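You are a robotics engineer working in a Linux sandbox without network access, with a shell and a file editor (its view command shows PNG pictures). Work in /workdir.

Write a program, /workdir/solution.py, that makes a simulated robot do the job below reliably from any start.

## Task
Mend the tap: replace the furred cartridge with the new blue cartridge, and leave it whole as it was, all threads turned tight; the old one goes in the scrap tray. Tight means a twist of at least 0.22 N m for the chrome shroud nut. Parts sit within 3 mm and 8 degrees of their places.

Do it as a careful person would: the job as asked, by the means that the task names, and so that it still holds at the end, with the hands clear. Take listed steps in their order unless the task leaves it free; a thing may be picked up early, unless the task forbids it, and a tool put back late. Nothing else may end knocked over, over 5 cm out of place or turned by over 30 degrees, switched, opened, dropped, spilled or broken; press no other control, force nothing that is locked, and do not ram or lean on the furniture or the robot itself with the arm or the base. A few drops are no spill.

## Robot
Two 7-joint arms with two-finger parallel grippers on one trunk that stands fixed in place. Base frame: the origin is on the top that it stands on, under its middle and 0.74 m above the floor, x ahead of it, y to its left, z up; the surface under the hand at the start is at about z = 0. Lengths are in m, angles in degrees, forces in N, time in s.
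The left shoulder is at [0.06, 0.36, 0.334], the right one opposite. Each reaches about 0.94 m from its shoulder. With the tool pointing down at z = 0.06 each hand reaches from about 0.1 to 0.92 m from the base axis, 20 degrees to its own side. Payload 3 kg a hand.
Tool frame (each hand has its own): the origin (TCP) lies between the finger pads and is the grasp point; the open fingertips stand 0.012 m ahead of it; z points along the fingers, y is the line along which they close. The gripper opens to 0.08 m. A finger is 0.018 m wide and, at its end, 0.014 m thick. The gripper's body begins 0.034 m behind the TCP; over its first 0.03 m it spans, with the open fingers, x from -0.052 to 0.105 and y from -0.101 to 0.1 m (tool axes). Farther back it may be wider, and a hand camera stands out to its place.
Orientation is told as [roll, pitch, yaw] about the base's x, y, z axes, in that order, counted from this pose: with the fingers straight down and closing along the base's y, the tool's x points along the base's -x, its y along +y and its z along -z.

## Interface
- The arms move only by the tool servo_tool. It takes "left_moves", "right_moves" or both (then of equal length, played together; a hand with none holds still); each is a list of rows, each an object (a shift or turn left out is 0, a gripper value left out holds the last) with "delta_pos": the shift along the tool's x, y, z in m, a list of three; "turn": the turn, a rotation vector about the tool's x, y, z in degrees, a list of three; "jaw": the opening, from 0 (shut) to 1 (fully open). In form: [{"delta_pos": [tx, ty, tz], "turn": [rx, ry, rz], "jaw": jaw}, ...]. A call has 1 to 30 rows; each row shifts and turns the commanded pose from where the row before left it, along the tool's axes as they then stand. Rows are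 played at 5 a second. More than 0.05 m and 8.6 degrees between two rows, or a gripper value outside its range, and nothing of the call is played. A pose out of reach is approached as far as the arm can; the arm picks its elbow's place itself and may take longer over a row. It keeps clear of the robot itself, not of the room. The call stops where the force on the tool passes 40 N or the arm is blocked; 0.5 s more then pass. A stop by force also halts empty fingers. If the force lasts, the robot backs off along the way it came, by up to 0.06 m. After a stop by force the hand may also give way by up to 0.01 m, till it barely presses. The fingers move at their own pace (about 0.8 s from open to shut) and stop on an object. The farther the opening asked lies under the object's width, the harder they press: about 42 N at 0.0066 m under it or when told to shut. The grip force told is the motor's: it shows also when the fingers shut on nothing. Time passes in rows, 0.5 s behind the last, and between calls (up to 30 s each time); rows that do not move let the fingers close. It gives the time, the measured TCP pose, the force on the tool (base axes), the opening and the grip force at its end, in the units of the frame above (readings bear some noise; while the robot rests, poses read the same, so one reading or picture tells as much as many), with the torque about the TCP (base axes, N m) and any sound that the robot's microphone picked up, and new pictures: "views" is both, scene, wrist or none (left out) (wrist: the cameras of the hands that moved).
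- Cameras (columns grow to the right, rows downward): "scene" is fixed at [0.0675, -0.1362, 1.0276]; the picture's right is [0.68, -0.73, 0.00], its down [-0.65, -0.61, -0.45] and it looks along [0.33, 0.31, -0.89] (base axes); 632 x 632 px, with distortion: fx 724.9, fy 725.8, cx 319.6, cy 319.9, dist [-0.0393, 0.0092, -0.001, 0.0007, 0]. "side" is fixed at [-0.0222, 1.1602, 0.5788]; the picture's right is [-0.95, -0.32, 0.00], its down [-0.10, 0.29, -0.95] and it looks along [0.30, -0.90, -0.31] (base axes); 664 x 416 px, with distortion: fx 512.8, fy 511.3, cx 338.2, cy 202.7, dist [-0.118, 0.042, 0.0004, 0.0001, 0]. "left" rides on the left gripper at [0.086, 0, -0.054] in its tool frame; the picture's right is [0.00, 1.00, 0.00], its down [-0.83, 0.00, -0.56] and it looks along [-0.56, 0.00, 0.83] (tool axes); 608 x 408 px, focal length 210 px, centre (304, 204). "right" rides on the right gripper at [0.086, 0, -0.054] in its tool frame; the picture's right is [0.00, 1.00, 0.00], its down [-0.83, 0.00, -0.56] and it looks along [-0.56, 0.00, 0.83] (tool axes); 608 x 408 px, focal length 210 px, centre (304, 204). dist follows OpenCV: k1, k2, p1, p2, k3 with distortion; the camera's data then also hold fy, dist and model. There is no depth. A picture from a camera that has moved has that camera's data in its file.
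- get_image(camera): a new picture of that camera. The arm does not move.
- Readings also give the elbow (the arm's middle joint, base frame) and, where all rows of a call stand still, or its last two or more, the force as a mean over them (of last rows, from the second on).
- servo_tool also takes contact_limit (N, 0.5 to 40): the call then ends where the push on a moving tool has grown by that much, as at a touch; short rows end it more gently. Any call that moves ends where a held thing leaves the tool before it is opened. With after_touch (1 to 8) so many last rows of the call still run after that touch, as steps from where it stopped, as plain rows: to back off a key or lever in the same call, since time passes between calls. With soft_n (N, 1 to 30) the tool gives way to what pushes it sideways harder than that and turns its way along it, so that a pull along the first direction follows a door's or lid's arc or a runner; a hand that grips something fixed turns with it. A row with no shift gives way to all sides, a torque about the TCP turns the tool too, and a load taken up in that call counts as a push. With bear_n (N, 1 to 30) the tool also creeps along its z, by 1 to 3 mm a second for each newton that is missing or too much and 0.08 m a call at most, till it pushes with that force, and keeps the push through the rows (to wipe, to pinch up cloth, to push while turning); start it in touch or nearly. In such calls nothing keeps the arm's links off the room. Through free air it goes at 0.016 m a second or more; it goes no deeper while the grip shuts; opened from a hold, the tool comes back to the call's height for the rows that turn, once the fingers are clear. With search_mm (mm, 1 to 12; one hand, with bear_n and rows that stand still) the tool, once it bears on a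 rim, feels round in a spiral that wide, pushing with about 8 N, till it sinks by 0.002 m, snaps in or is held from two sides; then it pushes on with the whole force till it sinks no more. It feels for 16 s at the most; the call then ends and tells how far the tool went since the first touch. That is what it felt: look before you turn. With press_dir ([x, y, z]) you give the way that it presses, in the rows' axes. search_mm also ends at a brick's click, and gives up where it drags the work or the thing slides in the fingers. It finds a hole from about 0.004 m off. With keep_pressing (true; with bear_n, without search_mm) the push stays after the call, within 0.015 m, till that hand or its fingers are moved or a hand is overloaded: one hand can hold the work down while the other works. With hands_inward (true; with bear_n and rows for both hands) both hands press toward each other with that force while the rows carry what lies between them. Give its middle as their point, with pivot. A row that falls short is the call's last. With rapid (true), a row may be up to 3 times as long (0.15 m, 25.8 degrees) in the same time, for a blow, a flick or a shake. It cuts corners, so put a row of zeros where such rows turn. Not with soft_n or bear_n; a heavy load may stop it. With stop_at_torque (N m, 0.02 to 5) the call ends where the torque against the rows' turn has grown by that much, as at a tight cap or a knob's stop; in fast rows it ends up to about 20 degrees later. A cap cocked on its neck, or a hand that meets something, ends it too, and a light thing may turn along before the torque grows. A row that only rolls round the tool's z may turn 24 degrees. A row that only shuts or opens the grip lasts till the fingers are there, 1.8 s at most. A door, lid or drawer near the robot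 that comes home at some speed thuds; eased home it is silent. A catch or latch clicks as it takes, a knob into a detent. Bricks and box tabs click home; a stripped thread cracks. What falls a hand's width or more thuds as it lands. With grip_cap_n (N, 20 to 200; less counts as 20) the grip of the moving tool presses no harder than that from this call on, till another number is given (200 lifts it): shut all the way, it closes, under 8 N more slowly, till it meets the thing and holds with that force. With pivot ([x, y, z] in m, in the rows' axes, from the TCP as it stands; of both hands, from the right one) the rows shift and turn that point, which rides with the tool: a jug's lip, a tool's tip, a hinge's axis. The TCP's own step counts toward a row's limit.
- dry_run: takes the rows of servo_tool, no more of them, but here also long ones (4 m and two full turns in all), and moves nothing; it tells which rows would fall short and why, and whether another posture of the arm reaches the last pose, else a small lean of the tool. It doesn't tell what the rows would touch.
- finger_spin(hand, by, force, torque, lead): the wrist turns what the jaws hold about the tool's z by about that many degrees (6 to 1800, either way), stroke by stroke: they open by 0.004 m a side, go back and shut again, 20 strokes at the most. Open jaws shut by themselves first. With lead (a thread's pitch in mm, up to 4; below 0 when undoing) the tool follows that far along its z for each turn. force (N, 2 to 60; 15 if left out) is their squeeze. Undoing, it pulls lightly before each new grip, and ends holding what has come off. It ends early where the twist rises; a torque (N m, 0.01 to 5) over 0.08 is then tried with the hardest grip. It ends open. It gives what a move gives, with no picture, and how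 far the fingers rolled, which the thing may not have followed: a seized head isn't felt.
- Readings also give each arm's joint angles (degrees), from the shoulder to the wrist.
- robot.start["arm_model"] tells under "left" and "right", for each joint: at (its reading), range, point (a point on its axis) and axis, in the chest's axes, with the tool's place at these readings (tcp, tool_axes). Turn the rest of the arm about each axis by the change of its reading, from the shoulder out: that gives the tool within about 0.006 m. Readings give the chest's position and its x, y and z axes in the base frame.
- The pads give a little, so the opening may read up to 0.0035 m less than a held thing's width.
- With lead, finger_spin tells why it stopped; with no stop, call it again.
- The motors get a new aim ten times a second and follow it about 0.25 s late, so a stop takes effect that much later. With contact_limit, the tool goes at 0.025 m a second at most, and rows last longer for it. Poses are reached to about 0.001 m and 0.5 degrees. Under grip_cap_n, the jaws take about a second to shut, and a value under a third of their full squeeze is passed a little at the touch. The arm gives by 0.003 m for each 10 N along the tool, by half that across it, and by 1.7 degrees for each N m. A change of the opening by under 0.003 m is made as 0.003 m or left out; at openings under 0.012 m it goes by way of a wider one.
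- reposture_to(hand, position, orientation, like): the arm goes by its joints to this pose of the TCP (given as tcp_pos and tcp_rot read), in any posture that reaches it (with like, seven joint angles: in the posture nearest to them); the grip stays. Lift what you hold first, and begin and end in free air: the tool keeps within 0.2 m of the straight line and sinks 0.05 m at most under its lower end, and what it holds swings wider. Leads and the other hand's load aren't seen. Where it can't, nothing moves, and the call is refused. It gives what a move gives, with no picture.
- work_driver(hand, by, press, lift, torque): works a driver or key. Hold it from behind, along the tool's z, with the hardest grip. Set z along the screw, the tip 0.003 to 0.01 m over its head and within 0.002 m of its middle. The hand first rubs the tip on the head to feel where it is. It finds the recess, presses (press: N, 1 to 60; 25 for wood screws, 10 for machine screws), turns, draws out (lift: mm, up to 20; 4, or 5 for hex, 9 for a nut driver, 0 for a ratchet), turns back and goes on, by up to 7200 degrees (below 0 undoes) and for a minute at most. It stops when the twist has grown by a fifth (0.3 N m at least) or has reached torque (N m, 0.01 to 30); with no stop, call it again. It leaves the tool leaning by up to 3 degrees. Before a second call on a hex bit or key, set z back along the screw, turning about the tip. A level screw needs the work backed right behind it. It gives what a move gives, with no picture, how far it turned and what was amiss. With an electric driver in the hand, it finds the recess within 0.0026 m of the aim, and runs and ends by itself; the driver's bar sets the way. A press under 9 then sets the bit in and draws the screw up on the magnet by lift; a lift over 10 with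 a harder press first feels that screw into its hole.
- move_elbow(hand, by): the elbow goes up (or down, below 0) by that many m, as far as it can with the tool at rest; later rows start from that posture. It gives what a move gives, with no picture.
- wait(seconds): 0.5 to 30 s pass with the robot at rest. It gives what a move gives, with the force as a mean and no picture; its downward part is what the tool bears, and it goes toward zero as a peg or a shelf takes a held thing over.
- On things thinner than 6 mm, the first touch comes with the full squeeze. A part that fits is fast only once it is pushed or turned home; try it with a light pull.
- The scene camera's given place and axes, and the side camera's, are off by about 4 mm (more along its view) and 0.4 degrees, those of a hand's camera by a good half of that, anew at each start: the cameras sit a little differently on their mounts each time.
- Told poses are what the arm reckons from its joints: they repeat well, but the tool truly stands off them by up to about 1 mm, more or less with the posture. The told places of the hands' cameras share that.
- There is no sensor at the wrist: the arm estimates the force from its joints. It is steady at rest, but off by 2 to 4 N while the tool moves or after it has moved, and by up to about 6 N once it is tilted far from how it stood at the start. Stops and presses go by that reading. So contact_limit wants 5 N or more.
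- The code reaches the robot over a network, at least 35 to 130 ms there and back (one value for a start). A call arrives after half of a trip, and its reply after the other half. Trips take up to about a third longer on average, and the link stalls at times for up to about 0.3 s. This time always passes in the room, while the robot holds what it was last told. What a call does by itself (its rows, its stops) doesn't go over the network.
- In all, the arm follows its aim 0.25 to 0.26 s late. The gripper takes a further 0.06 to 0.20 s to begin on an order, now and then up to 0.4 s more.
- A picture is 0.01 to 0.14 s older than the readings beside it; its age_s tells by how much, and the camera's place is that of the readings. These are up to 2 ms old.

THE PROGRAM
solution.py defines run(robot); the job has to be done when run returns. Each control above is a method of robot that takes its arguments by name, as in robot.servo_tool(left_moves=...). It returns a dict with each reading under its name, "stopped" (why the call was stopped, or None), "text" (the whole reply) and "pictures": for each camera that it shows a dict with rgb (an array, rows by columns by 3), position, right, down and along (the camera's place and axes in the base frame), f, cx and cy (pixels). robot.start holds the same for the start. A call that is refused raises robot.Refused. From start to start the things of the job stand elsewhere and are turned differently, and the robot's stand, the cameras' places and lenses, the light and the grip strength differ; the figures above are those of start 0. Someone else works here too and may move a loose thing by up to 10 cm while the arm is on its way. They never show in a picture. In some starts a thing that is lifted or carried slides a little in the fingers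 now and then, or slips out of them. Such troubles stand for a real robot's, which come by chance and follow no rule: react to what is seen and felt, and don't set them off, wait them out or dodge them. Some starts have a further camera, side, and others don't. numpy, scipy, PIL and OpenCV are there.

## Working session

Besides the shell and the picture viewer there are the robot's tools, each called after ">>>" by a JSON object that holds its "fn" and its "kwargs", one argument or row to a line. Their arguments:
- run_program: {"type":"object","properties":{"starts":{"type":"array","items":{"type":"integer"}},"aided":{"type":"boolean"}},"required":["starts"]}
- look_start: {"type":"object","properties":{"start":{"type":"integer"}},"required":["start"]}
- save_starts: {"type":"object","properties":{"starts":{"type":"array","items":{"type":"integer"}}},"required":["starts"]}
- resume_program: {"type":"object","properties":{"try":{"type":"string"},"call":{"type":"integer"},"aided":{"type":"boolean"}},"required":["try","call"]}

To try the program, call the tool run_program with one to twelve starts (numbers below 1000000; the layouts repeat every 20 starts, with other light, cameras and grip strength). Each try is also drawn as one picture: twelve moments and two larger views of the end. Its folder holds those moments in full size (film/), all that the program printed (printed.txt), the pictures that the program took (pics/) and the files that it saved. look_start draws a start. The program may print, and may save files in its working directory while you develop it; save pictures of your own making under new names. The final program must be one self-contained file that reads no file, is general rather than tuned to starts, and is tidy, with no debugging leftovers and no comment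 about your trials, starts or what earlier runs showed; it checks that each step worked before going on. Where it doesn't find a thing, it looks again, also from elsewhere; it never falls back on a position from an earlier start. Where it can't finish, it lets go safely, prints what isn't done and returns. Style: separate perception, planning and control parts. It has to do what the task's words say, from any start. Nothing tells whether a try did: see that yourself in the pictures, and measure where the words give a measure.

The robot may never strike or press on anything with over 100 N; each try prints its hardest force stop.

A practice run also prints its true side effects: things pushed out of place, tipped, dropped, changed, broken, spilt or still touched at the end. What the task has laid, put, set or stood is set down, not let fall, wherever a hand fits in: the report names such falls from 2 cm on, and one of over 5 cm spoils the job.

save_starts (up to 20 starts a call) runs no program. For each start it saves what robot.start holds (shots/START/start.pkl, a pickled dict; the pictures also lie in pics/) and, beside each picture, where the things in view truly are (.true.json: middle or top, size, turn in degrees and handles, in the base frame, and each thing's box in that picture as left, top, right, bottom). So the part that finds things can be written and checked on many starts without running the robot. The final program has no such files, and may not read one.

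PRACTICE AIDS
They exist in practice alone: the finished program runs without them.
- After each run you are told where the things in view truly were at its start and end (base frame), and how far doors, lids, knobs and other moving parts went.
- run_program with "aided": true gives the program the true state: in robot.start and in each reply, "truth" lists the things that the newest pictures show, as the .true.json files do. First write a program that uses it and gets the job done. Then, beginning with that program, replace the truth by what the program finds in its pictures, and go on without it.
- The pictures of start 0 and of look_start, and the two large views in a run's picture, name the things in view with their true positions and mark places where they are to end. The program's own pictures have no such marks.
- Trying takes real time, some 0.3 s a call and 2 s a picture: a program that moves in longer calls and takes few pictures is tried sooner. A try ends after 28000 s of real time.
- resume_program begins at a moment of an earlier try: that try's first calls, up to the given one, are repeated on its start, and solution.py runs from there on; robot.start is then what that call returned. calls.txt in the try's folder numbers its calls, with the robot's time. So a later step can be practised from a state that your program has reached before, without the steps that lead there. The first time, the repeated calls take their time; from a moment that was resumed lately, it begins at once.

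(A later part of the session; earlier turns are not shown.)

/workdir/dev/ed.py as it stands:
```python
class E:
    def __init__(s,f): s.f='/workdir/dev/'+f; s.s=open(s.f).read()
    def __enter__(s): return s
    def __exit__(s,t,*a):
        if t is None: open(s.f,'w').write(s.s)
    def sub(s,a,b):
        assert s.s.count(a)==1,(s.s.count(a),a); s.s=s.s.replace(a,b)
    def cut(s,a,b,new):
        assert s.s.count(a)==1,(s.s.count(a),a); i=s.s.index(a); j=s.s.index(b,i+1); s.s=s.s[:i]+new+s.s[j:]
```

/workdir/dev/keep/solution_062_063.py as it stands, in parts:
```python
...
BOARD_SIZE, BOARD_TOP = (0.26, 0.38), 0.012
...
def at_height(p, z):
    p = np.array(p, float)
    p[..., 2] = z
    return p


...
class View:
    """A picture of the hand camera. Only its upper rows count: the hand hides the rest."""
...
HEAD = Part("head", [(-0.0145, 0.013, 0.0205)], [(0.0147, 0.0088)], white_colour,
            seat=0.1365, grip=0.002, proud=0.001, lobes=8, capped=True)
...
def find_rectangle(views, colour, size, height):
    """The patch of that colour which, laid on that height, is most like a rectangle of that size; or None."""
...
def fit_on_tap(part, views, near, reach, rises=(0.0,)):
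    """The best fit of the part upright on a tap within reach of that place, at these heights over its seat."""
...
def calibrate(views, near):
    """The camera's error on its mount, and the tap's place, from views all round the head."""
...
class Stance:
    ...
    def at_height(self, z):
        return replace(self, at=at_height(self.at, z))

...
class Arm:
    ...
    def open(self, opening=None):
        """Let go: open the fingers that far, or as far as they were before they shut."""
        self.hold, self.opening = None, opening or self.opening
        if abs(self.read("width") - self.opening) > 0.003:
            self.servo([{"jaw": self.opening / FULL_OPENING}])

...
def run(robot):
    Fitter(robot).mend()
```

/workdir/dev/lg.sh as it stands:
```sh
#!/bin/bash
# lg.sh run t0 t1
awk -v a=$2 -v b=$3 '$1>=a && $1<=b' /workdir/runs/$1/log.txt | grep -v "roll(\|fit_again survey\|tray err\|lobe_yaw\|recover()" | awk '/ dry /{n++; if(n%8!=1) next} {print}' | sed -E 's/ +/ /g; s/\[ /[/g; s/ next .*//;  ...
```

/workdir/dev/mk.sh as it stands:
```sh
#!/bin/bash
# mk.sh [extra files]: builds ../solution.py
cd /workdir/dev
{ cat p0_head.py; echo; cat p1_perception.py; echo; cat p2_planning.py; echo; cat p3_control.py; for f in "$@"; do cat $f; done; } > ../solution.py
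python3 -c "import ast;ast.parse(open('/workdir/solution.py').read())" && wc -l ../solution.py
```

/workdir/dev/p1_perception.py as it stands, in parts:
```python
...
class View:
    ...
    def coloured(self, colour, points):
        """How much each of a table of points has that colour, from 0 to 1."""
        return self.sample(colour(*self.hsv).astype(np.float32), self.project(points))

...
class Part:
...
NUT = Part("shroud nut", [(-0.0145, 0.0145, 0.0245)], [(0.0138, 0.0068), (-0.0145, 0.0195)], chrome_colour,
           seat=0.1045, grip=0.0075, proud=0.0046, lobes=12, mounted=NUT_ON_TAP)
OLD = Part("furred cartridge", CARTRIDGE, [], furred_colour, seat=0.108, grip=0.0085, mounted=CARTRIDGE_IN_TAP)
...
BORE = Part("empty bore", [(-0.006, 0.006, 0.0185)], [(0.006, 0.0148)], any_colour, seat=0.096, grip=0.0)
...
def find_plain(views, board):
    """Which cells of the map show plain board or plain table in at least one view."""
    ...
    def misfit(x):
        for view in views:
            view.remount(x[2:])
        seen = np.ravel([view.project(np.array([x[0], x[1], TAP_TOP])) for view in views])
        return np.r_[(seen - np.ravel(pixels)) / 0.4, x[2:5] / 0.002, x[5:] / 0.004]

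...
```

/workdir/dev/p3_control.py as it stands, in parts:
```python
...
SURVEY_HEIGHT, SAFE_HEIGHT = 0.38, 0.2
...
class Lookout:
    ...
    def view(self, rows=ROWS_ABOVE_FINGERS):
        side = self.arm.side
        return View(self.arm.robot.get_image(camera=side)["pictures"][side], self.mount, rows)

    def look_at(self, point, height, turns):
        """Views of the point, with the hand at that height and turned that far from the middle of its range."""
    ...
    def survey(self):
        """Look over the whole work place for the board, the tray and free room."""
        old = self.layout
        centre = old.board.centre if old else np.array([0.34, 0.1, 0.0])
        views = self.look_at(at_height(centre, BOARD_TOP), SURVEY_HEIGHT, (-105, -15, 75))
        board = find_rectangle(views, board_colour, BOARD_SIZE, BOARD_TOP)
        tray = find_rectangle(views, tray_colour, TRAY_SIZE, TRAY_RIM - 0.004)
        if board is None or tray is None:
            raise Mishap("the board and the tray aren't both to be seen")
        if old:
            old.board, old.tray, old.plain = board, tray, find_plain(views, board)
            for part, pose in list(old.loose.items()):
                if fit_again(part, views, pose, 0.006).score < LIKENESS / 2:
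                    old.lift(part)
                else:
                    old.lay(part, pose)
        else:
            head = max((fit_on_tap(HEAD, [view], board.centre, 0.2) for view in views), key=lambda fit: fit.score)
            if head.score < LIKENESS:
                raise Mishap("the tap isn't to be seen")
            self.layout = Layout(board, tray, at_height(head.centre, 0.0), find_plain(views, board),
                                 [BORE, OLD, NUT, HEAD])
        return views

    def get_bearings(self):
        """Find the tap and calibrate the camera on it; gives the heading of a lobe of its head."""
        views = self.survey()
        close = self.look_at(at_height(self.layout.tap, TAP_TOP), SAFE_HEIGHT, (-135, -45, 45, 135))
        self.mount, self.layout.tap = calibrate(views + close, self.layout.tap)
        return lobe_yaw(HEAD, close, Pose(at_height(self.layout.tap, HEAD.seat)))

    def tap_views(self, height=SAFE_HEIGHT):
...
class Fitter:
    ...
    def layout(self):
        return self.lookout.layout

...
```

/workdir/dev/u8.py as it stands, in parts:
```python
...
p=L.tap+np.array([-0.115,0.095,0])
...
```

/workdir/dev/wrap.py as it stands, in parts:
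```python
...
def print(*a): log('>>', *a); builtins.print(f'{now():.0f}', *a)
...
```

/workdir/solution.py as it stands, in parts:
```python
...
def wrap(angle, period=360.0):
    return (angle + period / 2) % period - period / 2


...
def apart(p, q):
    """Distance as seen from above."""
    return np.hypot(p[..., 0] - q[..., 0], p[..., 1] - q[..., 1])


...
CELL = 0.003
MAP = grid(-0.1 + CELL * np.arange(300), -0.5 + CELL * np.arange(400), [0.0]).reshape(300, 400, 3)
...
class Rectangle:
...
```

View /workdir/v/met81.png

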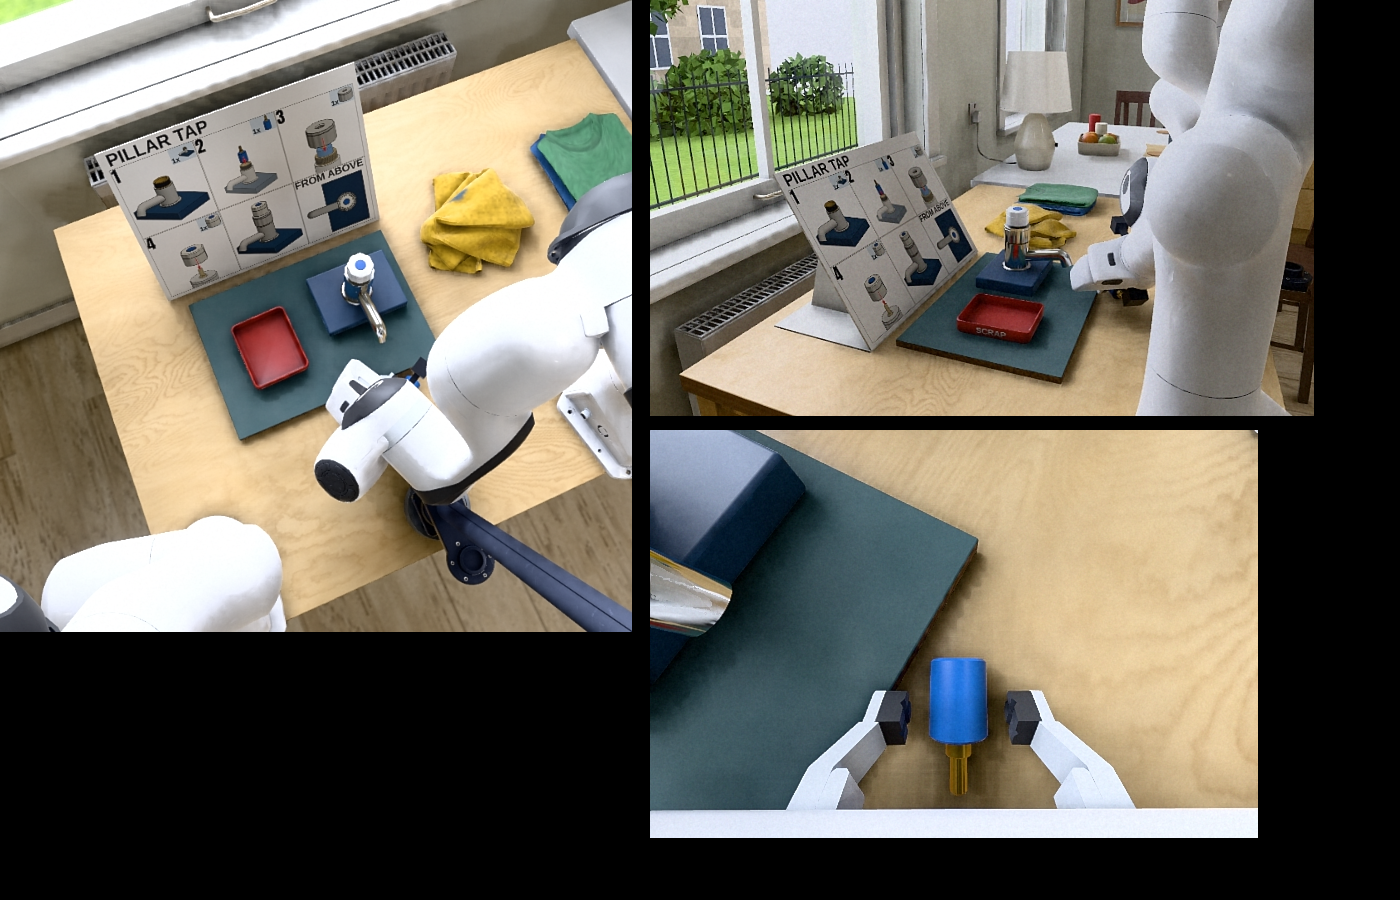

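```bash
cd /workdir; sed -n 700,760p dev/p3_control.py; sed -n 120,420p dev/p1_perception.py
```

```text
            try:
                step()
                return True
            except Mishap as mishap:
                print(f"Trying again: {mishap}.")
                self.recover()
        return False

    def mend(self):
        steps = [("find the tap", self.get_ready),
                 ("stand the blue cartridge ready", lambda: self.make_ready(NEW)),
                 ("take the head off", lambda: self.take_off(HEAD)),
                 ("take the shroud nut off", lambda: self.take_off(NUT)),
                 ("put the furred cartridge in the tray", self.scrap),
                 ("put the blue cartridge in", lambda: self.put_on(NEW)),
                 ("put the shroud nut on", lambda: self.put_on(NUT)),
                 ("tighten the shroud nut", self.tighten),
                 ("put the head on", lambda: self.put_on(HEAD)),
                 ("press the head home", self.press_head),
                 ("look the work over", self.look_over)]
        for done, (_, step) in enumerate(steps):
            if not self.attempt(step):
                print("Not done: " + "; ".join(name for name, _ in steps[done:]) + ".")
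                return
        print("The tap is mended.")


def run(robot):
    Fitter(robot).mend()

class Outline:
    """The edges of a turned shape: a stack of drums (from, to, radius) and circles (height, radius) on its ends."""
    FLANK, RIM, CIRCLE = range(3)

    def __init__(self, drums, circles=(), spacing=0.004):
        def ring(height, radius, kind, facing, gap):
            count = max(6, round(2 * np.pi * radius / gap))
            return [(height, radius, 2 * np.pi * (i + 0.5) / count, kind, facing) for i in range(count)]

        points = ring(drums[0][0], drums[0][2], self.RIM, -1, spacing)
        for low, high, radius in drums:
            count = max(2, round((high - low) / spacing))
            points += [(low + (high - low) * (i + 0.5) / count, radius, side, self.FLANK, 0)
                       for i in range(count) for side in (-1, 1)]
            points += ring(high, radius, self.RIM, 1, spacing)
        for height, radius in circles:
            points += ring(height, radius, self.CIRCLE, np.sign(height), spacing / 2)
        self.height, self.radius, self.angle, self.kind, self.facing = np.array(points, np.float32).T

    def match(self, view, centres, axes, blur):
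        """How well the outline follows the view's edges in each of many poses."""
        centres = np.asarray(centres, np.float32)
        axes = np.broadcast_to(np.asarray(axes, np.float32), centres.shape)
        to_eye = view.place.astype(np.float32) - centres
        eye_height = (to_eye * axes).sum(-1, keepdims=True)
        to_eye = to_eye - eye_height * axes
        eye_range = np.linalg.norm(to_eye, axis=-1, keepdims=True) + 1e-6
        near = (to_eye / eye_range)[:, None]
        axes = axes[:, None]
        across = np.cross(axes, near)
        grazing = np.minimum(self.radius / eye_range, 1)
        flank = self.kind == self.FLANK
        cos = np.where(flank, grazing, np.cos(self.angle))[..., None]
        sin = np.where(flank, self.angle * np.sqrt(1 - grazing ** 2), np.sin(self.angle))[..., None]
        faces_eye = self.facing * (eye_height - self.height) > 0.15 * eye_range
        visible = np.where(flank, grazing < 1, faces_eye | ((self.kind == self.RIM) & (cos[..., 0] > grazing)))
        points = centres[:, None] + self.height[:, None] * axes + self.radius[:, None] * (cos * near + sin * across)
        tangents = np.where(flank[:, None], axes, cos * across - sin * near)
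        return view.along_edges(points, tangents, visible, blur)


class Part:
    """A round part of the tap. Heights count along its axis from its middle; the first drum is its body."""

    def __init__(self, name, drums, circles, colour, seat, grip, proud=0.0, lobes=0, capped=False, mounted=None):
        self.name, self.drums, self.colour, self.lobes, self.capped = name, drums, colour, lobes, capped
        self.seat = seat                    # height of its middle over the table when it is home
        self.proud = proud                  # how much higher it rests before it is turned or pressed home
        self.grip = grip                    # where the hand takes it from above
        self.radius, self.half = drums[0][2], -drums[0][0]
        self.rims = [(height, radius) for *ends, radius in drums for height in ends] + circles
        self.shoulder = seat + max(h for h, radius in self.rims if radius > 0.008)      # its top, spindle aside
        self.outline = Outline(drums, circles)
        self.sketch = Outline(drums, circles, spacing=0.009)
        self.mounted = mounted or self.outline

    def extent(self, axis):
        """How far it reaches below its middle with its top pointing that way."""
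        level = np.hypot(axis[0], axis[1])
        return max(radius * level - h * axis[2] for h, radius in self.rims)

    def width(self, axis, across):
        """Its width in the direction across, with its top pointing along axis."""
        sine = np.clip(axis @ across, -1, 1)
        return sum(self.extent([np.sqrt(1 - sine ** 2), 0, side * sine]) for side in (-1, 1))

    def match(self, views, centres, axes, blur, outline=None):
        """How much the views look like this part in each of many poses."""
        centres, axes = np.asarray(centres, np.float32), np.asarray(axes, np.float32)
        return np.mean([(outline or self.outline).match(view, centres, axes, blur)
                        - self.miscoloured(view, centres, axes) for view in views], 0)

    def miscoloured(self, view, centres, axes):
        """A penalty where the body lacks its colour, or the cap shows on the wrong end."""
        body = centres + axes * np.float32(np.mean(self.drums[0][:2]))
        skin = body[:, None] + (0.65 * self.radius * direction(np.arange(0, 360, 45))).astype(np.float32)
        most = 0.1 if self.colour is chrome_colour else 1.0         # chrome may mirror any colour
        penalty = np.clip(0.6 * (0.6 - view.coloured(self.colour, skin).mean(1)), 0, most)
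        if self.capped:
            facing = (unit(view.place - centres) * axes).sum(-1, keepdims=True)
            cap = view.coloured(cap_colour, (centres + np.sign(facing) * self.half * axes)[:, None])
            penalty += 0.2 * ((np.abs(facing) > 0.2) * np.abs(cap - (facing > 0)))[:, 0]
        return penalty


SPINDLE = [(0.006, 0.015, 0.0055), (0.015, 0.03, 0.0038)]
CARTRIDGE = [(-0.03, 0.006, 0.0139)] + SPINDLE
CARTRIDGE_IN_TAP = Outline([(-0.006, 0.006, 0.0139)] + SPINDLE)
NUT_ON_TAP = Outline([(0.0135, 0.0145, 0.0243)], [(0.0142, 0.0074)])     # its flank mirrors the tap's foot

HEAD = Part("head", [(-0.0145, 0.013, 0.0205)], [(0.0147, 0.0088)], white_colour,
            seat=0.1365, grip=0.002, proud=0.001, lobes=8, capped=True)
NUT = Part("shroud nut", [(-0.0145, 0.0145, 0.0245)], [(0.0138, 0.0068), (-0.0145, 0.0195)], chrome_colour,
           seat=0.1045, grip=0.0075, proud=0.0046, lobes=12, mounted=NUT_ON_TAP)
OLD = Part("furred cartridge", CARTRIDGE, [], furred_colour, seat=0.108, grip=0.0085, mounted=CARTRIDGE_IN_TAP)
NEW = Part("blue cartridge", CARTRIDGE, [], blue_colour, seat=0.108, grip=0.0075, mounted=CARTRIDGE_IN_TAP)
BORE = Part("empty bore", [(-0.006, 0.006, 0.0185)], [(0.006, 0.0148)], any_colour, seat=0.096, grip=0.0)


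def find_rectangle(views, colour, size, height):
    """The patch of that colour which, laid on that height, is most like a rectangle of that size; or None."""
    best, least = None, 0.013
    for view in views:
        mask = (view.coloured(colour, at_height(MAP, height)) > 0.5).astype(np.uint8)
        mask = cv2.morphologyEx(mask, cv2.MORPH_OPEN, np.ones((3, 3)))
        contours, _ = cv2.findContours(mask, cv2.RETR_EXTERNAL, cv2.CHAIN_APPROX_SIMPLE)
        for contour in sorted(contours, key=cv2.contourArea, reverse=True)[:4]:
            (i, j), sides, yaw = cv2.minAreaRect(np.ascontiguousarray(contour[..., ::-1]))
            for found, turn in ((sides, 0), (sides[::-1], 90)):
                misfit = np.abs((np.array(found) + 1) * CELL - size).max()
                if misfit < least:
                    best, least = Rectangle(MAP[0, 0] + CELL * np.array([i, j, 0]), wrap(yaw + turn, 180), size), misfit
    return best


def find_plain(views, board):
    """Which cells of the map show plain board or plain table in at least one view."""
    edge = board.outside(MAP)
    floor = at_height(MAP, np.where(edge < 0, BOARD_TOP, 0.0))
    plain = np.abs(edge) < 0.01
    for view in views:
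        plain |= np.where(edge < 0, view.coloured(board_colour, floor), view.coloured(table_colour, floor)) > 0.5
    return cv2.medianBlur(plain.astype(np.uint8), 5) > 0


def refine(score, pose, shifts, turns=()):
    """Climb score(centres, axes, blur) from a pose that may vary by about these shifts and rotation vectors."""
    rng = np.random.default_rng(0)
    shifts, turns = np.reshape(shifts, (-1, 3)), np.reshape(turns, (-1, 3))
    count = 60 * (len(shifts) + len(turns))
    for scale, blur in ((1, 1.5), (0.7, 1.5), (0.4, 0.9), (0.25, 0.6), (0.12, 0.6), (0.06, 0.6)):
        steps = scale * rng.normal(size=(count, len(shifts) + len(turns)))
        steps[0] = 0
        centres = pose.centre + steps[:, :len(shifts)] @ shifts
        axes = Rotation.from_rotvec(steps[:, len(shifts):] @ turns, degrees=True).apply(pose.axis)
        scores = score(centres, axes, blur)
        best = scores.argmax()
        pose = Pose(centres[best], axes[best], float(scores[best]))
    return pose


def fit_on_tap(part, views, near, reach, rises=(0.0,)):
    """The best fit of the part upright on a tap within reach of that place, at these heights over its seat."""
    def score(centres, axes, blur):
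        return part.match(views, centres, axes, blur, part.mounted)

    points = square_of_points(near, reach, 0.0015 if reach < 0.03 else 0.003)
    points = np.concatenate([at_height(points, part.seat + rise) for rise in rises])
    return refine(score, Pose(points[score(points, UP, 1.5).argmax()]), [0.0015 * EAST, 0.0015 * NORTH])


def fit_loose(part, views, points, floors, count):
    """So many fits of the part standing or lying at these points, each on its floor; the best first."""
    def score(centres, axes, blur):
        return part.match(views, centres, axes, blur)

    ways_up = [UP] + [-UP] * (part.half < part.radius) + list(direction(np.arange(0, 360, 15)))
    centres = np.array([at_height(points, floors + part.extent(axis)) for axis in ways_up])
    scores = np.array([part.match(views, c, axis, 1.5, part.sketch) for c, axis in zip(centres, ways_up)])
    fits = []
    for _ in range(count):
        way, i = np.unravel_index(scores.argmax(), scores.shape)
        pose = Pose(centres[way, i], ways_up[way])
        fits.append(refine(score, pose, [0.002 * EAST, 0.002 * NORTH], [6 * UP] if abs(pose.axis[2]) < 0.5 else []))
        alike = np.array(ways_up) @ pose.axis > 0.7
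        scores[np.ix_(alike, apart(points, pose.centre) < 0.012)] = -1
    return sorted(fits, key=lambda fit: -fit.score)


def fit_again(part, views, pose, reach):
    """The best fit of the part at the same height and in the same attitude, within reach of that pose."""
    def score(centres, axes, blur):
        return part.match(views, centres, axes, blur)

    points = square_of_points(pose.centre, reach, 0.0015)
    best = Pose(points[score(points, pose.axis, 1.5).argmax()], pose.axis)
    return refine(score, best, [0.001 * EAST, 0.001 * NORTH])


def fit_askew(part, views, pose):
    """The best fit near that pose for a part that may lean on something."""
    level = unit(np.cross(pose.axis, UP if abs(pose.axis[2]) < 0.9 else EAST))
    turns = [12 * level, 12 * np.cross(level, pose.axis)]
    for _ in range(2):
        pose = refine(lambda *poses: part.match(views, *poses), pose, 0.003 * np.eye(3), turns)
    return pose


def fit_perched(part, views, near):
    """The best fit of a part that is caught in any attitude on something near that place."""
    points = near + grid(*[np.arange(-0.02, 0.021, 0.004)] * 3)
    axes = [Rotation.from_euler("yz", [lean, yaw], degrees=True).apply(UP) for lean in range(0, 181, 18)
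            for yaw in np.linspace(0, 360, 1 + int(19 * np.sin(np.radians(lean))), endpoint=False)]
    scores = np.array([part.match(views, points, axis, 1.5, part.sketch) for axis in axes])
    guesses = [Pose(points[scores[i].argmax()], axes[i]) for i in np.argsort(-scores.max(1))[:6]]
    return max((fit_askew(part, views, guess) for guess in guesses), key=lambda fit: fit.score)


def fit_slide(part, view, centre):
    """How far a held upright part has slid down in the fingers from that place."""
    slides = np.arange(-0.003, 0.024, 0.0003)
    return float(slides[part.match([view], centre - slides[:, None] * UP, UP, 0.9).argmax()])


def find_again(part, views, pose):
    """The part's exact pose, if the last of the views shows it at about that pose; else None."""
    near, far = (fit_again(part, views[-1:], pose, reach) for reach in (0.0015, 0.015))
    least = max(LIKENESS / 2, 0.8 * far.score)
    if any(fit.score > least and apart(fit.centre, pose.centre) < 0.005 for fit in (near, far)):
        return fit_again(part, views, pose, 0.003)
    return None


def lobe_yaw(part, views, pose):
    """The heading of one of the lobes of the upright part."""
    yaws = np.arange(0, 360 / part.lobes, 1.0)
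    around = np.arange(0, 360, 3.0)
    phase = np.radians(part.lobes * (around - yaws[:, None]))[..., None]
    out, ahead = direction(around), direction(around + 90)
    radius, ripple = part.radius - 0.0002, 0.0064 / part.lobes
    points = pose.centre + part.drums[0][1] * UP + (radius + ripple * np.cos(phase)) * out
    tangents = ahead - part.lobes * ripple / radius * np.sin(phase) * out
    return float(yaws[sum(view.along_edges(points, tangents, 1.0, 0.6) for view in views).argmax()])


def calibrate(views, near):
    """The camera's error on its mount, and the tap's place, from views all round the head."""
    pixels = [view.project(fit_on_tap(HEAD, [view], near, 0.02).centre + HEAD.half * UP) for view in views]

    def misfit(x):
        for view in views:
            view.remount(x[2:])
        seen = np.ravel([view.project(np.array([x[0], x[1], TAP_TOP])) for view in views])
        return np.r_[(seen - np.ravel(pixels)) / 0.4, x[2:5] / 0.002, x[5:] / 0.004]

    best = least_squares(misfit, np.r_[near[:2], np.zeros(6)], x_scale=1e-3, loss="soft_l1", f_scale=2).x
    misfit(best)
    return best[2:], np.array([best[0], best[1], 0.0])
```

```bash
cd /workdir/dev; cat > z1.py <<'E'
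import sys, json, glob, os, numpy as np
from PIL import Image
sys.path.insert(0, '/workdir/dev/keep')
from solution_062_063 import *
np.set_printoptions(precision=1, suppress=True, linewidth=200)
def load(f):
    d = json.load(open(f)); d['rgb'] = np.array(Image.open(f[:-5] + '.png').convert('RGB')); return d
def one(run):
    fs = sorted(glob.glob(run + '/pics/*_right.json'), key=lambda f: int(os.path.basename(f).split('_')[0]))[1:]
    P = [load(f) for f in fs[:7]]
    V = [View(p, np.zeros(6)) for p in P]
    b = find_rectangle(V[:3], board_colour, BOARD_SIZE, BOARD_TOP)
    each0 = [find_rectangle([v], board_colour, BOARD_SIZE, BOARD_TOP) for v in V[:3]]
    head = max((fit_on_tap(HEAD, [view], b.centre, 0.2) for view in V[:3]), key=lambda fit: fit.score)
    m, tap = calibrate(V, at_height(head.centre, 0.0))
    true = tap + np.array([-0.03, 0.095, 0])
    b1 = find_rectangle(V[:3], board_colour, BOARD_SIZE, BOARD_TOP)
    each1 = [find_rectangle([v], board_colour, BOARD_SIZE, BOARD_TOP) for v in V[:3]]
    f = lambda b: 'None' if b is None else f'{(b.centre - true)[:2] * 1000} {b.yaw:.1f}'
    return f"{run[-12:]} raw {f(b)} cal {f(b1)} | each raw {[f(x) for x in each0]} cal {[f(x) for x in each1]}"
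if __name__ == '__main__':
    from multiprocessing import Pool
    with Pool(4) as p:
        for s in p.map(one, sorted(glob.glob('/workdir/runs/06[23]_start*'))): print(s)
E
nproc; time ./py z1.py
```

```text
2
062_start232 raw [-1.5 -2.5] 0.0 cal [-0. -1.] 0.0 | each raw ['[-1.5 -2.5] 0.0', '[ 1.5 -2.5] 0.0', '[1.5 3.5] 0.0'] cal ['[-0.   0.5] 0.0', '[-0. -1.] 0.0', '[-0. -1.] 0.0']
062_start233 raw [1.7 2.1] 0.0 cal [1.7 0.6] 0.0 | each raw ['[-2.8  0.6] 0.0', '[ 0.2 -0.9] 0.0', '[1.7 2.1] 0.0'] cal ['[-1.3 -0.9] 0.0', '[-1.3 -0.9] 0.0', '[1.7 0.6] 0.0']
062_start234 raw [1.5 5.1] 0.7 cal [ 0.3 -0.3] 0.5 | each raw ['[-3.3 -3.9] 0.0', 'None', '[1.5 5.1] 0.7'] cal ['[-3.   0.6] 0.7', 'None', '[ 0.3 -0.3] 0.5']
062_start235 raw [0.5 2.2] 0.0 cal [ 2.  -0.8] 0.0 | each raw ['[0.5 2.2] 0.0', '[-1.  -0.8] 0.0', '[ 0.5 -0.8] 0.0'] cal ['[-2.5  0.7] 0.0', '[-1.  -2.3] 0.0', '[ 2.  -0.8] 0.0']
062_start236 raw [4.  1.5] 0.0 cal [-0.5 -1.5] 0.0 | each raw ['[-3.5 -3. ] 0.0', 'None', '[4.  1.5] 0.0'] cal ['[-0.5 -1.5] 0.0', 'None', '[ 1.  -1.5] 0.0']
062_start237 raw [2.1 1.2] 0.0 cal [-0.9 -0.3] 0.0 | each raw ['[ 2.1 -0.3] 0.0', '[2.1 1.2] 0.0', '[-0.9 -0.3] 0.0'] cal ['[-0.9 -0.3] 0.0', '[ 0.6 -1.8] 0.0', '[ 2.1 -0.3] 0.0']
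062_start238 raw [-4.6 -1.7] 0.0 cal [-1.6 -1.7] 0.0 | each raw ['[-4.6 -1.7] 0.0', '[-0.1 -4.7] 0.0', '[4.4 1.3] 0.0'] cal ['[-0.1 -0.2] 0.0', '[-1.6 -1.7] 0.0', '[-0.1 -0.2] 0.0']
062_start239 raw [4.4 6. ] 0.0 cal [ 4.4 -0. ] 0.0 | each raw ['[-1.6 -7.5] 0.0', 'None', '[4.4 6. ] 0.0'] cal ['[-1.6 -1.5] 0.0', 'None', '[ 4.4 -0. ] 0.0']
062_start240 raw [-3.6 -2.9] 0.8 cal [-1.8 -0. ] 0.0 | each raw ['[-3.6 -2.9] 0.8', '[ 4.2 -1.5] 0.0', '[4.2 4.5] 0.0'] cal ['[-1.8 -0. ] 0.0', '[-0.3 -1.5] 0.0', '[ 1.2 -0. ] 0.0']
062_start241 raw [ 0.7 -0.9] 0.0 cal [-2.3 -0.9] 0.0 | each raw ['[ 0.7 -0.9] 0.0', '[ 0.7 -0.9] 0.0', '[-0.8  2.1] 0.0'] cal ['[-2.3 -0.9] 0.0', '[ 0.7 -0.9] 0.0', '[-0.8  2.1] 0.0']
063_start242 raw [-7.7  0.6] 0.0 cal [-0.2 -0.9] 0.0 | each raw ['[-7.7  0.6] 0.0', '[ 1.3 -5.4] 0.0', '[5.8 2.1] 0.0'] cal ['[-3.2  0.6] 0.0', '[-0.2 -0.9] 0.0', '[1.3 2.1] 0.0']
063_start243 raw [ 3.5 -3. ] -0.6 cal [ 2.  -0.5] 0.0 | each raw ['[-2.5 -2. ] 0.0', '[ 3.5 -3. ] -0.6', '[3.5 1. ] 0.0'] cal ['[-2.5  1. ] 0.0', '[ 0.5 -3.5] 0.0', '[ 2.  -0.5] 0.0']
063_start244 raw [3.9 2.7] 0.0 cal [-2.1 -1.9] 0.6 | each raw ['[-5.1 -1.8] 0.0', '[-0.6 -4.8] 0.0', '[3.9 2.7] 0.0'] cal ['[-3.6 -0.3] 0.0', '[-2.1 -1.9] 0.6', '[2.4 1.2] 0.0']
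063_start245 raw [1.  2.7] 0.0 cal [-0.5  1.2] 0.0 | each raw ['[-0.5 -1.8] 0.0', '[ 1.  -0.3] 0.0', '[1.  2.7] 0.0'] cal ['[-0.5  1.2] 0.0', '[-0.5 -1.8] 0.0', '[2.5 1.2] 0.0']
063_start246 raw [-1.4 -3.1] 0.0 cal [ 0.1 -1.6] 0.0 | each raw ['[-1.4 -3.1] 0.0', '[ 1.6 -0.1] 0.0', '[0.1 2.9] 0.0'] cal ['[-1.4 -0.1] 0.0', '[ 0.1 -1.6] 0.0', '[ 0.1 -0.1] 0.0']
063_start247 raw [ 0.2 -1.6] 0.0 cal [-1.3 -0.1] 0.0 | each raw ['[ 0.2 -3.1] 0.0', '[ 0.2 -1.6] 0.0', '[ 0.2 -0.1] 0.0'] cal ['[-1.3 -0.1] 0.0', '[ 0.2 -3.1] 0.0', '[ 0.2 -0.1] 0.0']
063_start248 raw [0.7 1.2] 0.0 cal [ 0.7 -1.8] 0.0 | each raw ['[ 0.7 -6.3] 0.0', 'None', '[0.7 1.2] 0.0'] cal ['[ 0.7 -1.8] 0.0', 'None', '[ 0.7 -1.8] 0.0']
063_start249 raw [ 3.4 -2.7] 0.0 cal [ 0.4 -1.2] 0.0 | each raw ['[-2.6  1.8] 0.0', '[-2.6 -4.2] 0.0', '[ 3.4 -2.7] 0.0'] cal ['[-1.1  0.3] 0.0', '[ 0.4 -1.2] 0.0', '[0.4 0.3] 0.0']
063_start250 raw [-0.4  1.9] 0.0 cal [ 2.6 -1.1] 0.0 | each raw ['[-0.4  1.9] 0.0', 'None', '[ 1.1 -2.6] 0.0'] cal ['[-0.4  0.4] 0.0', 'None', '[ 2.6 -1.1] 0.0']
063_start251 raw [ 8.6 -1.2] 0.0 cal [-0.4 -1.2] 0.0 | each raw ['[-6.4  0.3] 0.0', '[-0.4 -7.2] 0.0', '[ 8.6 -1.2] 0.0'] cal ['[-0.4 -1.2] 0.0', '[-0.4 -1.2] 0.0', '[ 2.6 -1.2] 0.0']
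real	0m15.182s
user	0m28.142s
sys	0m1.283s
```

```bash
cd /workdir/dev; ./lg.sh 064_start251 480 1010 200 | grep -v "reach_round\|reached\|fit_again take_loose" | head -120
```

```text
 482.4 fit_again set_down OLD at [351.4 147.6 46. ] lean 0 score 0.55 err [0.4 -0.4 0. ] tilt 0 
 482.4 fit_again set_down OLD at [351.4 147.6 46. ] lean 0 score 0.55 err [0.4 -0.4 0. ] tilt 0 
 482.4 fit_again set_down OLD at [351.4 147.6 46. ] lean 0 score 0.55 err [0.4 -0.4 0. ] tilt 0 
 485.2 put_on(NEW)
 495.8 fit_on_tap sight_tap bore 0.46 err [0.1 -0.3] 
 504.7 fit_loose examine NEW at [177.1 -31.1 30. ] lean 0 score 0.54 err [0.1 -0.1 0. ] tilt 0
 504.7 take_loose(NEW,.,.,<[177.1 -31.1 37.5] y115 t0>)
 514.3 shut_on(NEW) -> . <[177. -31.1 37.1] y116 t-0> w 26.3 F [-3. 0.5 0.6]
 515.9 seat(90.4829)
 515.9 note [239.9 -30.5 166.8] ['heard: thud', 'stopped in row 8 (right hand): the held thing left the tool; the commanded pose is now the measured one']
 518.2 >> Trying again: the NEW slipped out of the fingers.
 529.5 fit_loose examine head at [188.3 50. 14.5] lean 0 score 0.67 err [0.3 0. -0.5] tilt 0
 529.5 fit_loose examine NUT at [188.7 49.5 14.5] lean 180 score 0.33 err [0.7 -80.5 -0.5] tilt 0
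 533.3 put_on(NEW)
 547.9 fit_loose locate NEW at [98.9 -77.9 13.9] lean 90 score 0.13 err [31.9 12.1 -0.1] tilt 90
 563.9 fit_loose locate NEW at [77.9 -74.1 13.9] lean 90 score 0.05 err [10.9 15.9 -0.1] tilt 90
 580.1 fit_loose locate NEW at [66.7 -89.6 13.9] lean 90 score 0.16 err [-0.3 0.4 -0.1] tilt 90
 584.7 reposture right [106. -65.2 -39.9 149.7 -35.6 89.3 -103.2] -> [50.8 -47.2 -0.3 152.5 -0.4 74.7 -139.7] None
 601.5 fit_loose locate NEW at [362.3 39.2 25.9] lean 90 score 0.13 err [295.3 129.2 11.9] tilt 90
 618.5 fit_loose locate NEW at [408.8 -94.7 25.9] lean 90 score 0.15 err [341.8 -4.7 11.9] tilt 90
 623.1 reposture right [93. -46.6 -52. 135.3 -35.4 79.9 -105.5] -> [28.5 -25.8 -0.5 137.8 -0.1 68.1 -136.4] None
 640.5 fit_loose locate NEW at [283.8 162.8 25.9] lean 90 score -0.17 err [216.8 252.8 11.9] tilt 90
 657.6 fit_loose locate NEW at [498.1 197. 13.9] lean 90 score -0.19 err [431.1 287. -0.1] tilt 90
 677.7 fit_loose locate NEW at [332.2 -489.8 13.9] lean 90 score -0.17 err [265.2 -399.8 -0.1] tilt 90
 694.0 fit_loose locate NEW at [362.6 -481.4 13.9] lean 90 score 0.07 err [295.6 -391.4 -0.1] tilt 90
 708.4 fit_on_tap examine_tap NEW at [376.9 -23.7 124. ] lean 0 score -0.12 err [309.9 66.3 110. ] tilt 90 
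 708.4 fit_perched examine_tap NEW at [382.3 -25.3 103.4] lean 162 score 0.10 err [315.3 64.7 89.4] tilt 90 [3.2s]
 708.4 >> Trying again: the NEW isn't to be found.
 708.4 put_on(NEW)
 721.5 fit_on_tap examine_tap NEW at [384.6 -29.8 108. ] lean 0 score -0.16 err [317.6 60.2 94. ] tilt 90 
 721.5 fit_perched examine_tap NEW at [384.5 -12. 106.1] lean 88 score 0.04 err [317.5 78. 92.1] tilt 90 [3.1s]
 738.1 fit_loose locate NEW at [343.8 38.9 25.9] lean 90 score 0.13 err [276.8 128.9 11.9] tilt 90
 754.2 fit_loose locate NEW at [343. -3.9 47.9] lean 90 score 0.06 err [276. 86.1 33.9] tilt 90
 758.7 reposture right [-26.9 21. 86.4 107.1 -21.6 72.8 -145. ] -> [43. 2.9 7.7 107.7 -0.1 69.6 -160.1] None
 776.6 fit_loose locate NEW at [346.3 -68.1 47.9] lean 90 score 0.13 err [279.3 21.9 33.9] tilt 90
 793.7 fit_loose locate NEW at [92.5 -77. 13.9] lean 90 score 0.00 err [25.5 13. -0.1] tilt 90
 810.0 fit_loose locate NEW at [67.1 -89.7 13.9] lean 90 score 0.30 err [0.1 0.3 -0.1] tilt 90
 814.7 reposture right [6.8 -64.2 37.4 150.9 33.2 88.3 48.6] -> [55.7 -48.8 2.4 153.4 1.9 75.5 81.4] None
 824.8 fit_loose examine NEW at [66.7 -89.8 13.9] lean 90 score 0.56 err [-0.3 0.2 -0.1] tilt 90
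 824.8 move(NEW,.,.)
 824.8 dry <[127. -49.7 113.9] y129 t0><[88.7 -80.1 16.9] y24 t30><[188.7 -35. 16.9] y39 t30><[172.3 -48.1 16.9] y39 t-30> row 26, 27 (row 26: joint 3, 4, 6 at its end (1 is at the shoulder); short by
 824.8 take_loose(NEW,.,.,<[88.7 -80.1 16.9] y24 t30>)
 837.8 shut_on(NEW) -> . <[89.1 -79.6 17.4] y24 t30> w 26.6 F [-2.2 1.1 3.2]
 839.6 set_down(<[157.3 -8.3 16.9] y99 t30>)
 847.6 feel_down(0.0169,0.0140) -> True <[157.6 -7.9 17.2] y99 t30> w 26.6 F [-3.7 0.7 -0.2]
 850.2 fit_again set_down NEW at [161.1 -32.1 13.3] lean 90 score 0.70 err [0.1 -0.1 -0.7] tilt 90 
 850.2 fit_again set_down NEW at [161.1 -32.1 13.3] lean 90 score 0.70 err [0.1 -0.1 -0.7] tilt 90 
 850.2 fit_again set_down NEW at [161.1 -32.1 13.3] lean 90 score 0.70 err [0.1 -0.1 -0.7] tilt 90 
 859.4 fit_loose examine NEW at [161.1 -32.3 13.9] lean 90 score 0.52 err [0.1 -0.3 -0.1] tilt 90
 859.4 move(NEW,.,.)
 859.4 take_loose(NEW,.,.,<[160.6 -29.3 16.9] y98 t-30>)
 871.5 shut_on(NEW) -> . <[160.6 -28.8 17.2] y98 t-30> w 26.6 F [-4.3 -0.7 2.7]
 873.3 set_down(<[169.5 -46.5 29.9] y98 t48>)
 882.6 feel_down(0.0299,0.0140) -> True <[170.1 -46. 29.3] y98 t48> w 26.6 F [-3.8 0.4 -0.6]
 885.4 fit_again set_down NEW at [168.1 -40.9 30.4] lean 0 score 0.65 err [0.1 0.1 0.4] tilt 0 
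 885.4 fit_again set_down NEW at [168.1 -40.9 30.4] lean 0 score 0.65 err [0.1 0.1 0.4] tilt 0 
 885.4 fit_again set_down NEW at [168.1 -40.9 30.4] lean 0 score 0.65 err [0.1 0.1 0.4] tilt 0 
 894.7 fit_loose examine NEW at [168. -41.4 30. ] lean 0 score 0.57 err [0. -0.4 0. ] tilt 0
 907.1 fit_on_tap sight_tap bore 0.51 err [0.8 0. ] 
 916.0 fit_loose examine NEW at [168. -41.3 30. ] lean 0 score 0.55 err [0. -0.3 0. ] tilt 0
 916.0 take_loose(NEW,.,.,<[168. -41.3 37.5] y116 t0>)
 926.7 shut_on(NEW) -> . <[168.1 -41.6 38.3] y116 t-0> w 26.3 F [-2.6 0.1 2.1]
 926.7 note [168.6 -41. 59.3] ['stopped in row 6 (right hand): the held thing left the tool; the commanded pose is now the measured one']
 928.6 >> Trying again: the NEW slipped out of the fingers.
 942.0 fit_loose examine head at [188.4 50.4 14.5] lean 0 score 0.65 err [0.4 0.4 -0.5] tilt 0
 942.0 fit_loose examine NUT at [188.7 50.1 14.5] lean 180 score 0.31 err [0.7 -79.9 -0.5] tilt 0
 945.7 put_on(NEW)
 947.6 reposture right [40.4 -27.5 30.6 135.4 14.5 69.6 -134.7] -> [73.8 -23.5 1.2 135.9 0.6 67.6 -122.7] None
 963.6 fit_loose locate NEW at [168.3 -42.1 30. ] lean 0 score 0.49 err [0.3 -0.1 0. ] tilt 0
 975.0 fit_loose examine NEW at [168. -41.9 30. ] lean 0 score 0.53 err [-0. 0.1 0. ] tilt 0
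 987.6 fit_on_tap sight_tap bore 0.50 err [0.3 -0.1] 
 996.9 fit_loose examine NEW at [168.2 -42. 30. ] lean 0 score 0.54 err [0.2 -0. 0. ] tilt 0
 996.9 take_loose(NEW,.,.,<[168.2 -42. 37.5] y116 t0>)
1007.8 shut_on(NEW) -> . <[168.1 -42. 38.3] y116 t-0> w 26.3 F [-4.3 -0.7 2.9]
1009.6 seat(90.4142)
```

View /workdir/runs/064_start251/film.png

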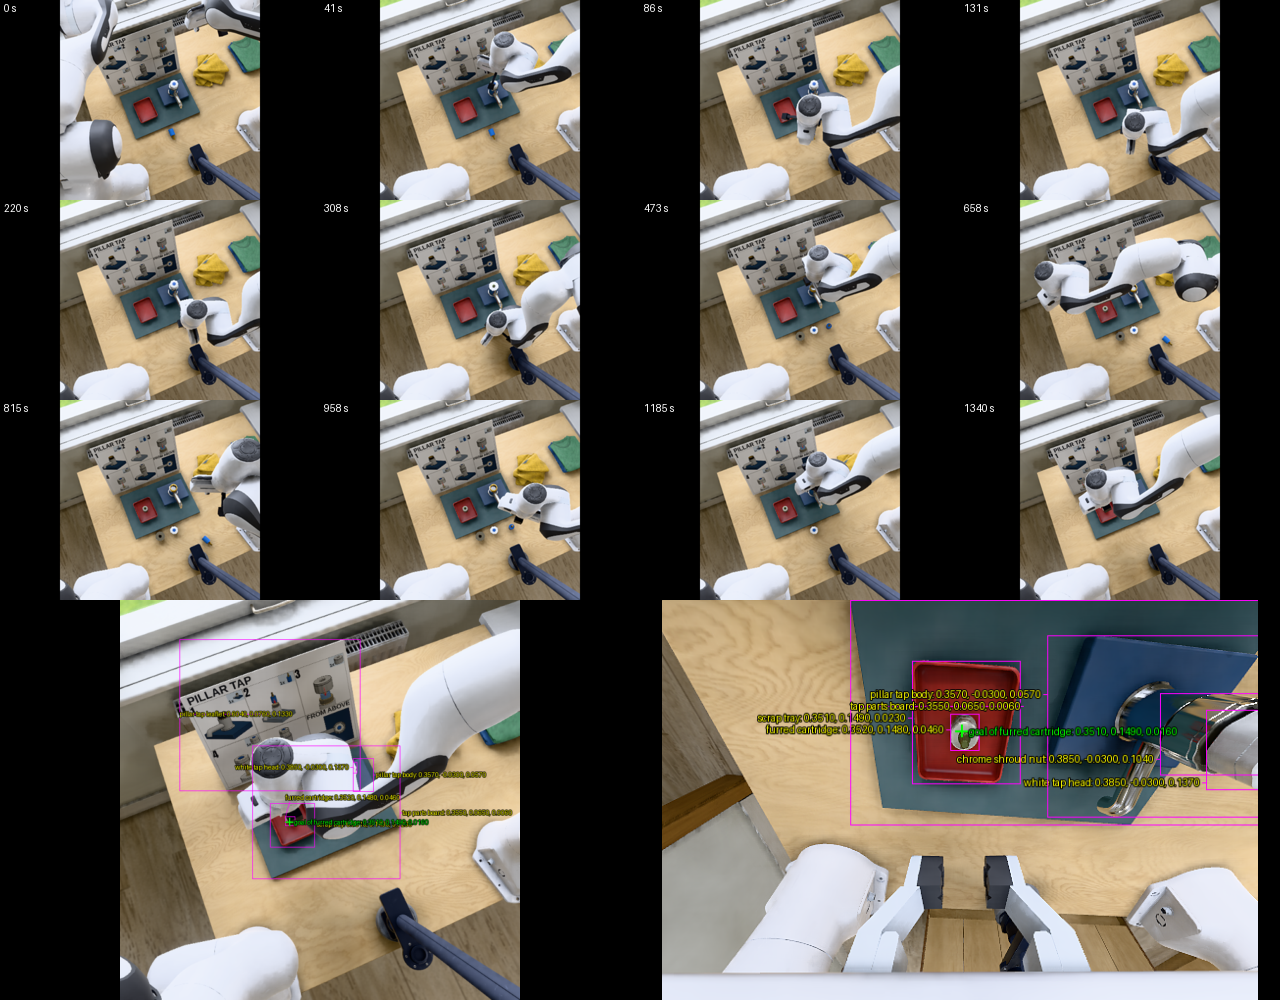

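```bash
cd /workdir/dev; ./py - <<'E'
from ed import E
with E('p1_perception.py') as e:
    e.cut('''def find_rectangle(views, colour, size, height):''', '''def find_plain(''', '''def coloured_rectangles(view, colour, size, height):
    """The view's patches of that colour, laid on that height, as rectangles of that size, each with its misfit."""
    mask = (view.coloured(colour, at_height(MAP, height)) > 0.5).astype(np.uint8)
    mask = cv2.morphologyEx(mask, cv2.MORPH_OPEN, np.ones((3, 3)))
    contours, _ = cv2.findContours(mask, cv2.RETR_EXTERNAL, cv2.CHAIN_APPROX_SIMPLE)
    for contour in sorted(contours, key=cv2.contourArea, reverse=True)[:4]:
        (i, j), sides, yaw = cv2.minAreaRect(np.ascontiguousarray(contour[..., ::-1]))
        for found, turn in ((sides, 0), (sides[::-1], 90)):
            yield (np.abs((np.array(found) + 1) * CELL - size).max(),
                   Rectangle(MAP[0, 0] + CELL * np.array([i, j, 0]), yaw + turn, size))


def find_rectangle(views, colour, size, height):
    """The patch of that colour that is most like a rectangle of that size, as a mean over the views; or None."""
    fits = [fit for view in views for fit in coloured_rectangles(view, colour, size, height) if fit[0] < 0.013]
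    if not fits:
        return None
    _, best = min(fits, key=lambda fit: fit[0])
    alike = [patch for _, patch in fits
             if apart(patch.centre, best.centre) < 0.02 and abs(wrap(patch.yaw - best.yaw, 180)) < 10]
    yaw = best.yaw + np.mean([wrap(patch.yaw - best.yaw, 180) for patch in alike])
    return Rectangle(np.mean([patch.centre for patch in alike], 0), wrap(yaw, 180), size)


''')
with E('p3_control.py') as e:
    e.sub('''        """Look over the whole work place for the board, the tray and free room."""
        old = self.layout
        centre = old.board.centre if old else np.array([0.34, 0.1, 0.0])
        views = self.look_at(at_height(centre, BOARD_TOP), SURVEY_HEIGHT, (-105, -15, 75))
        board = ''', '''        """Look over the whole work place; gives the views."""
        centre = self.layout.board.centre if self.layout else np.array([0.34, 0.1, 0.0])
        views = self.look_at(at_height(centre, BOARD_TOP), SURVEY_HEIGHT, (-105, -15, 75))
        self.chart(views)
        return views

    def chart(self, views):
        """Take the board, the tray and the free room from views of the whole work place."""
        old = self.layout
        board = ''')
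    e.sub('''                                 [BORE, OLD, NUT, HEAD])
        return views
''', '''                                 [BORE, OLD, NUT, HEAD])
''')
    e.sub('''        self.mount, self.layout.tap = calibrate(views + close, self.layout.tap)
''', '''        self.mount, self.layout.tap = calibrate(views + close, self.layout.tap)
        self.chart(views)           # anew, as the calibration has corrected the views
''')
E
./mk.sh; cp ../solution.py new_sol.py; cat data.py | head -40; ls ../runs | grep -c .; ls ../runs/*/shots.pkl | wc -l; ls ../runs/*/shots.pkl | tail -50 | tr '\n' ' '
```

```text
1657 ../solution.py
import pickle,cv2,numpy as np,glob
def load(run):
    S=pickle.load(open(f'/workdir/runs/{run}/shots.pkl','rb'))
    for d in S: d['rgb']=cv2.imdecode(d['png'],1)[:,:,::-1].copy()
    return S
def tile(ims,cols,path='/workdir/v/a.png',labels=None):
    h=max(i.shape[0] for i in ims); w=max(i.shape[1] for i in ims)
    rows=(len(ims)+cols-1)//cols; M=np.zeros((rows*h,cols*w,3),np.uint8)
    for k,i in enumerate(ims):
        if i.ndim==2: i=np.dstack([i]*3)
        i=np.ascontiguousarray(i).astype(np.uint8)
        if labels: cv2.putText(i,str(labels[k]),(3,12),0,0.42,(255,255,0),1)
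        M[k//cols*h:k//cols*h+i.shape[0],k%cols*w:k%cols*w+i.shape[1]]=i
    cv2.imwrite(path,M[:,:,::-1])
185
119
../runs/050_start70/shots.pkl ../runs/050_start71/shots.pkl ../runs/050_start72/shots.pkl ../runs/050_start73/shots.pkl ../runs/050_start74/shots.pkl ../runs/051_start69/shots.pkl ../runs/051_start70/shots.pkl ../runs/051_start72/shots.pkl ../runs/051_start73/shots.pkl ../runs/051_start74/shots.pkl ../runs/051_start75/shots.pkl ../runs/052_start73/shots.pkl ../runs/053_start76/shots.pkl ../runs/053_start77/shots.pkl ../runs/053_start78/shots.pkl ../runs/053_start79/shots.pkl ../runs/053_start80/shots.pkl ../runs/053_start81/shots.pkl ../runs/053_start82/shots.pkl ../runs/053_start83/shots.pkl ../runs/053_start84/shots.pkl ../runs/053_start85/shots.pkl ../runs/053_start86/shots.pkl ../runs/053_start87/shots.pkl ../runs/054_start88/shots.pkl ../runs/054_start89/shots.pkl ../runs/054_start90/shots.pkl ../runs/054_start91/shots.pkl ../runs/054_start92/shots.pkl ../runs/054_start93/shots.pkl ../runs/054_start94/shots.pkl ../runs/054_start95/shots.pkl ../runs/056_start128/shots.pkl ../runs/056_start130/shots.pkl ../runs/056_start131/shots.pkl ../runs/056_start134/shots.pkl ../runs/056_start135/shots.pkl ../runs/056_start136/shots.pkl ../runs/056_start139/shots.pkl ../runs/056_start148/shots.pkl ../runs/058_start150/shots.pkl ../runs/058_start152/shots.pkl ../runs/058_start157/shots.pkl ../runs/058_start159/shots.pkl ../runs/058_start88/shots.pkl ../runs/058_start92/shots.pkl ../runs/059_start150/shots.pkl ../runs/060_start150/shots.pkl ../runs/061_start150/shots.pkl ../runs/064_start251/shots.pkl 
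```

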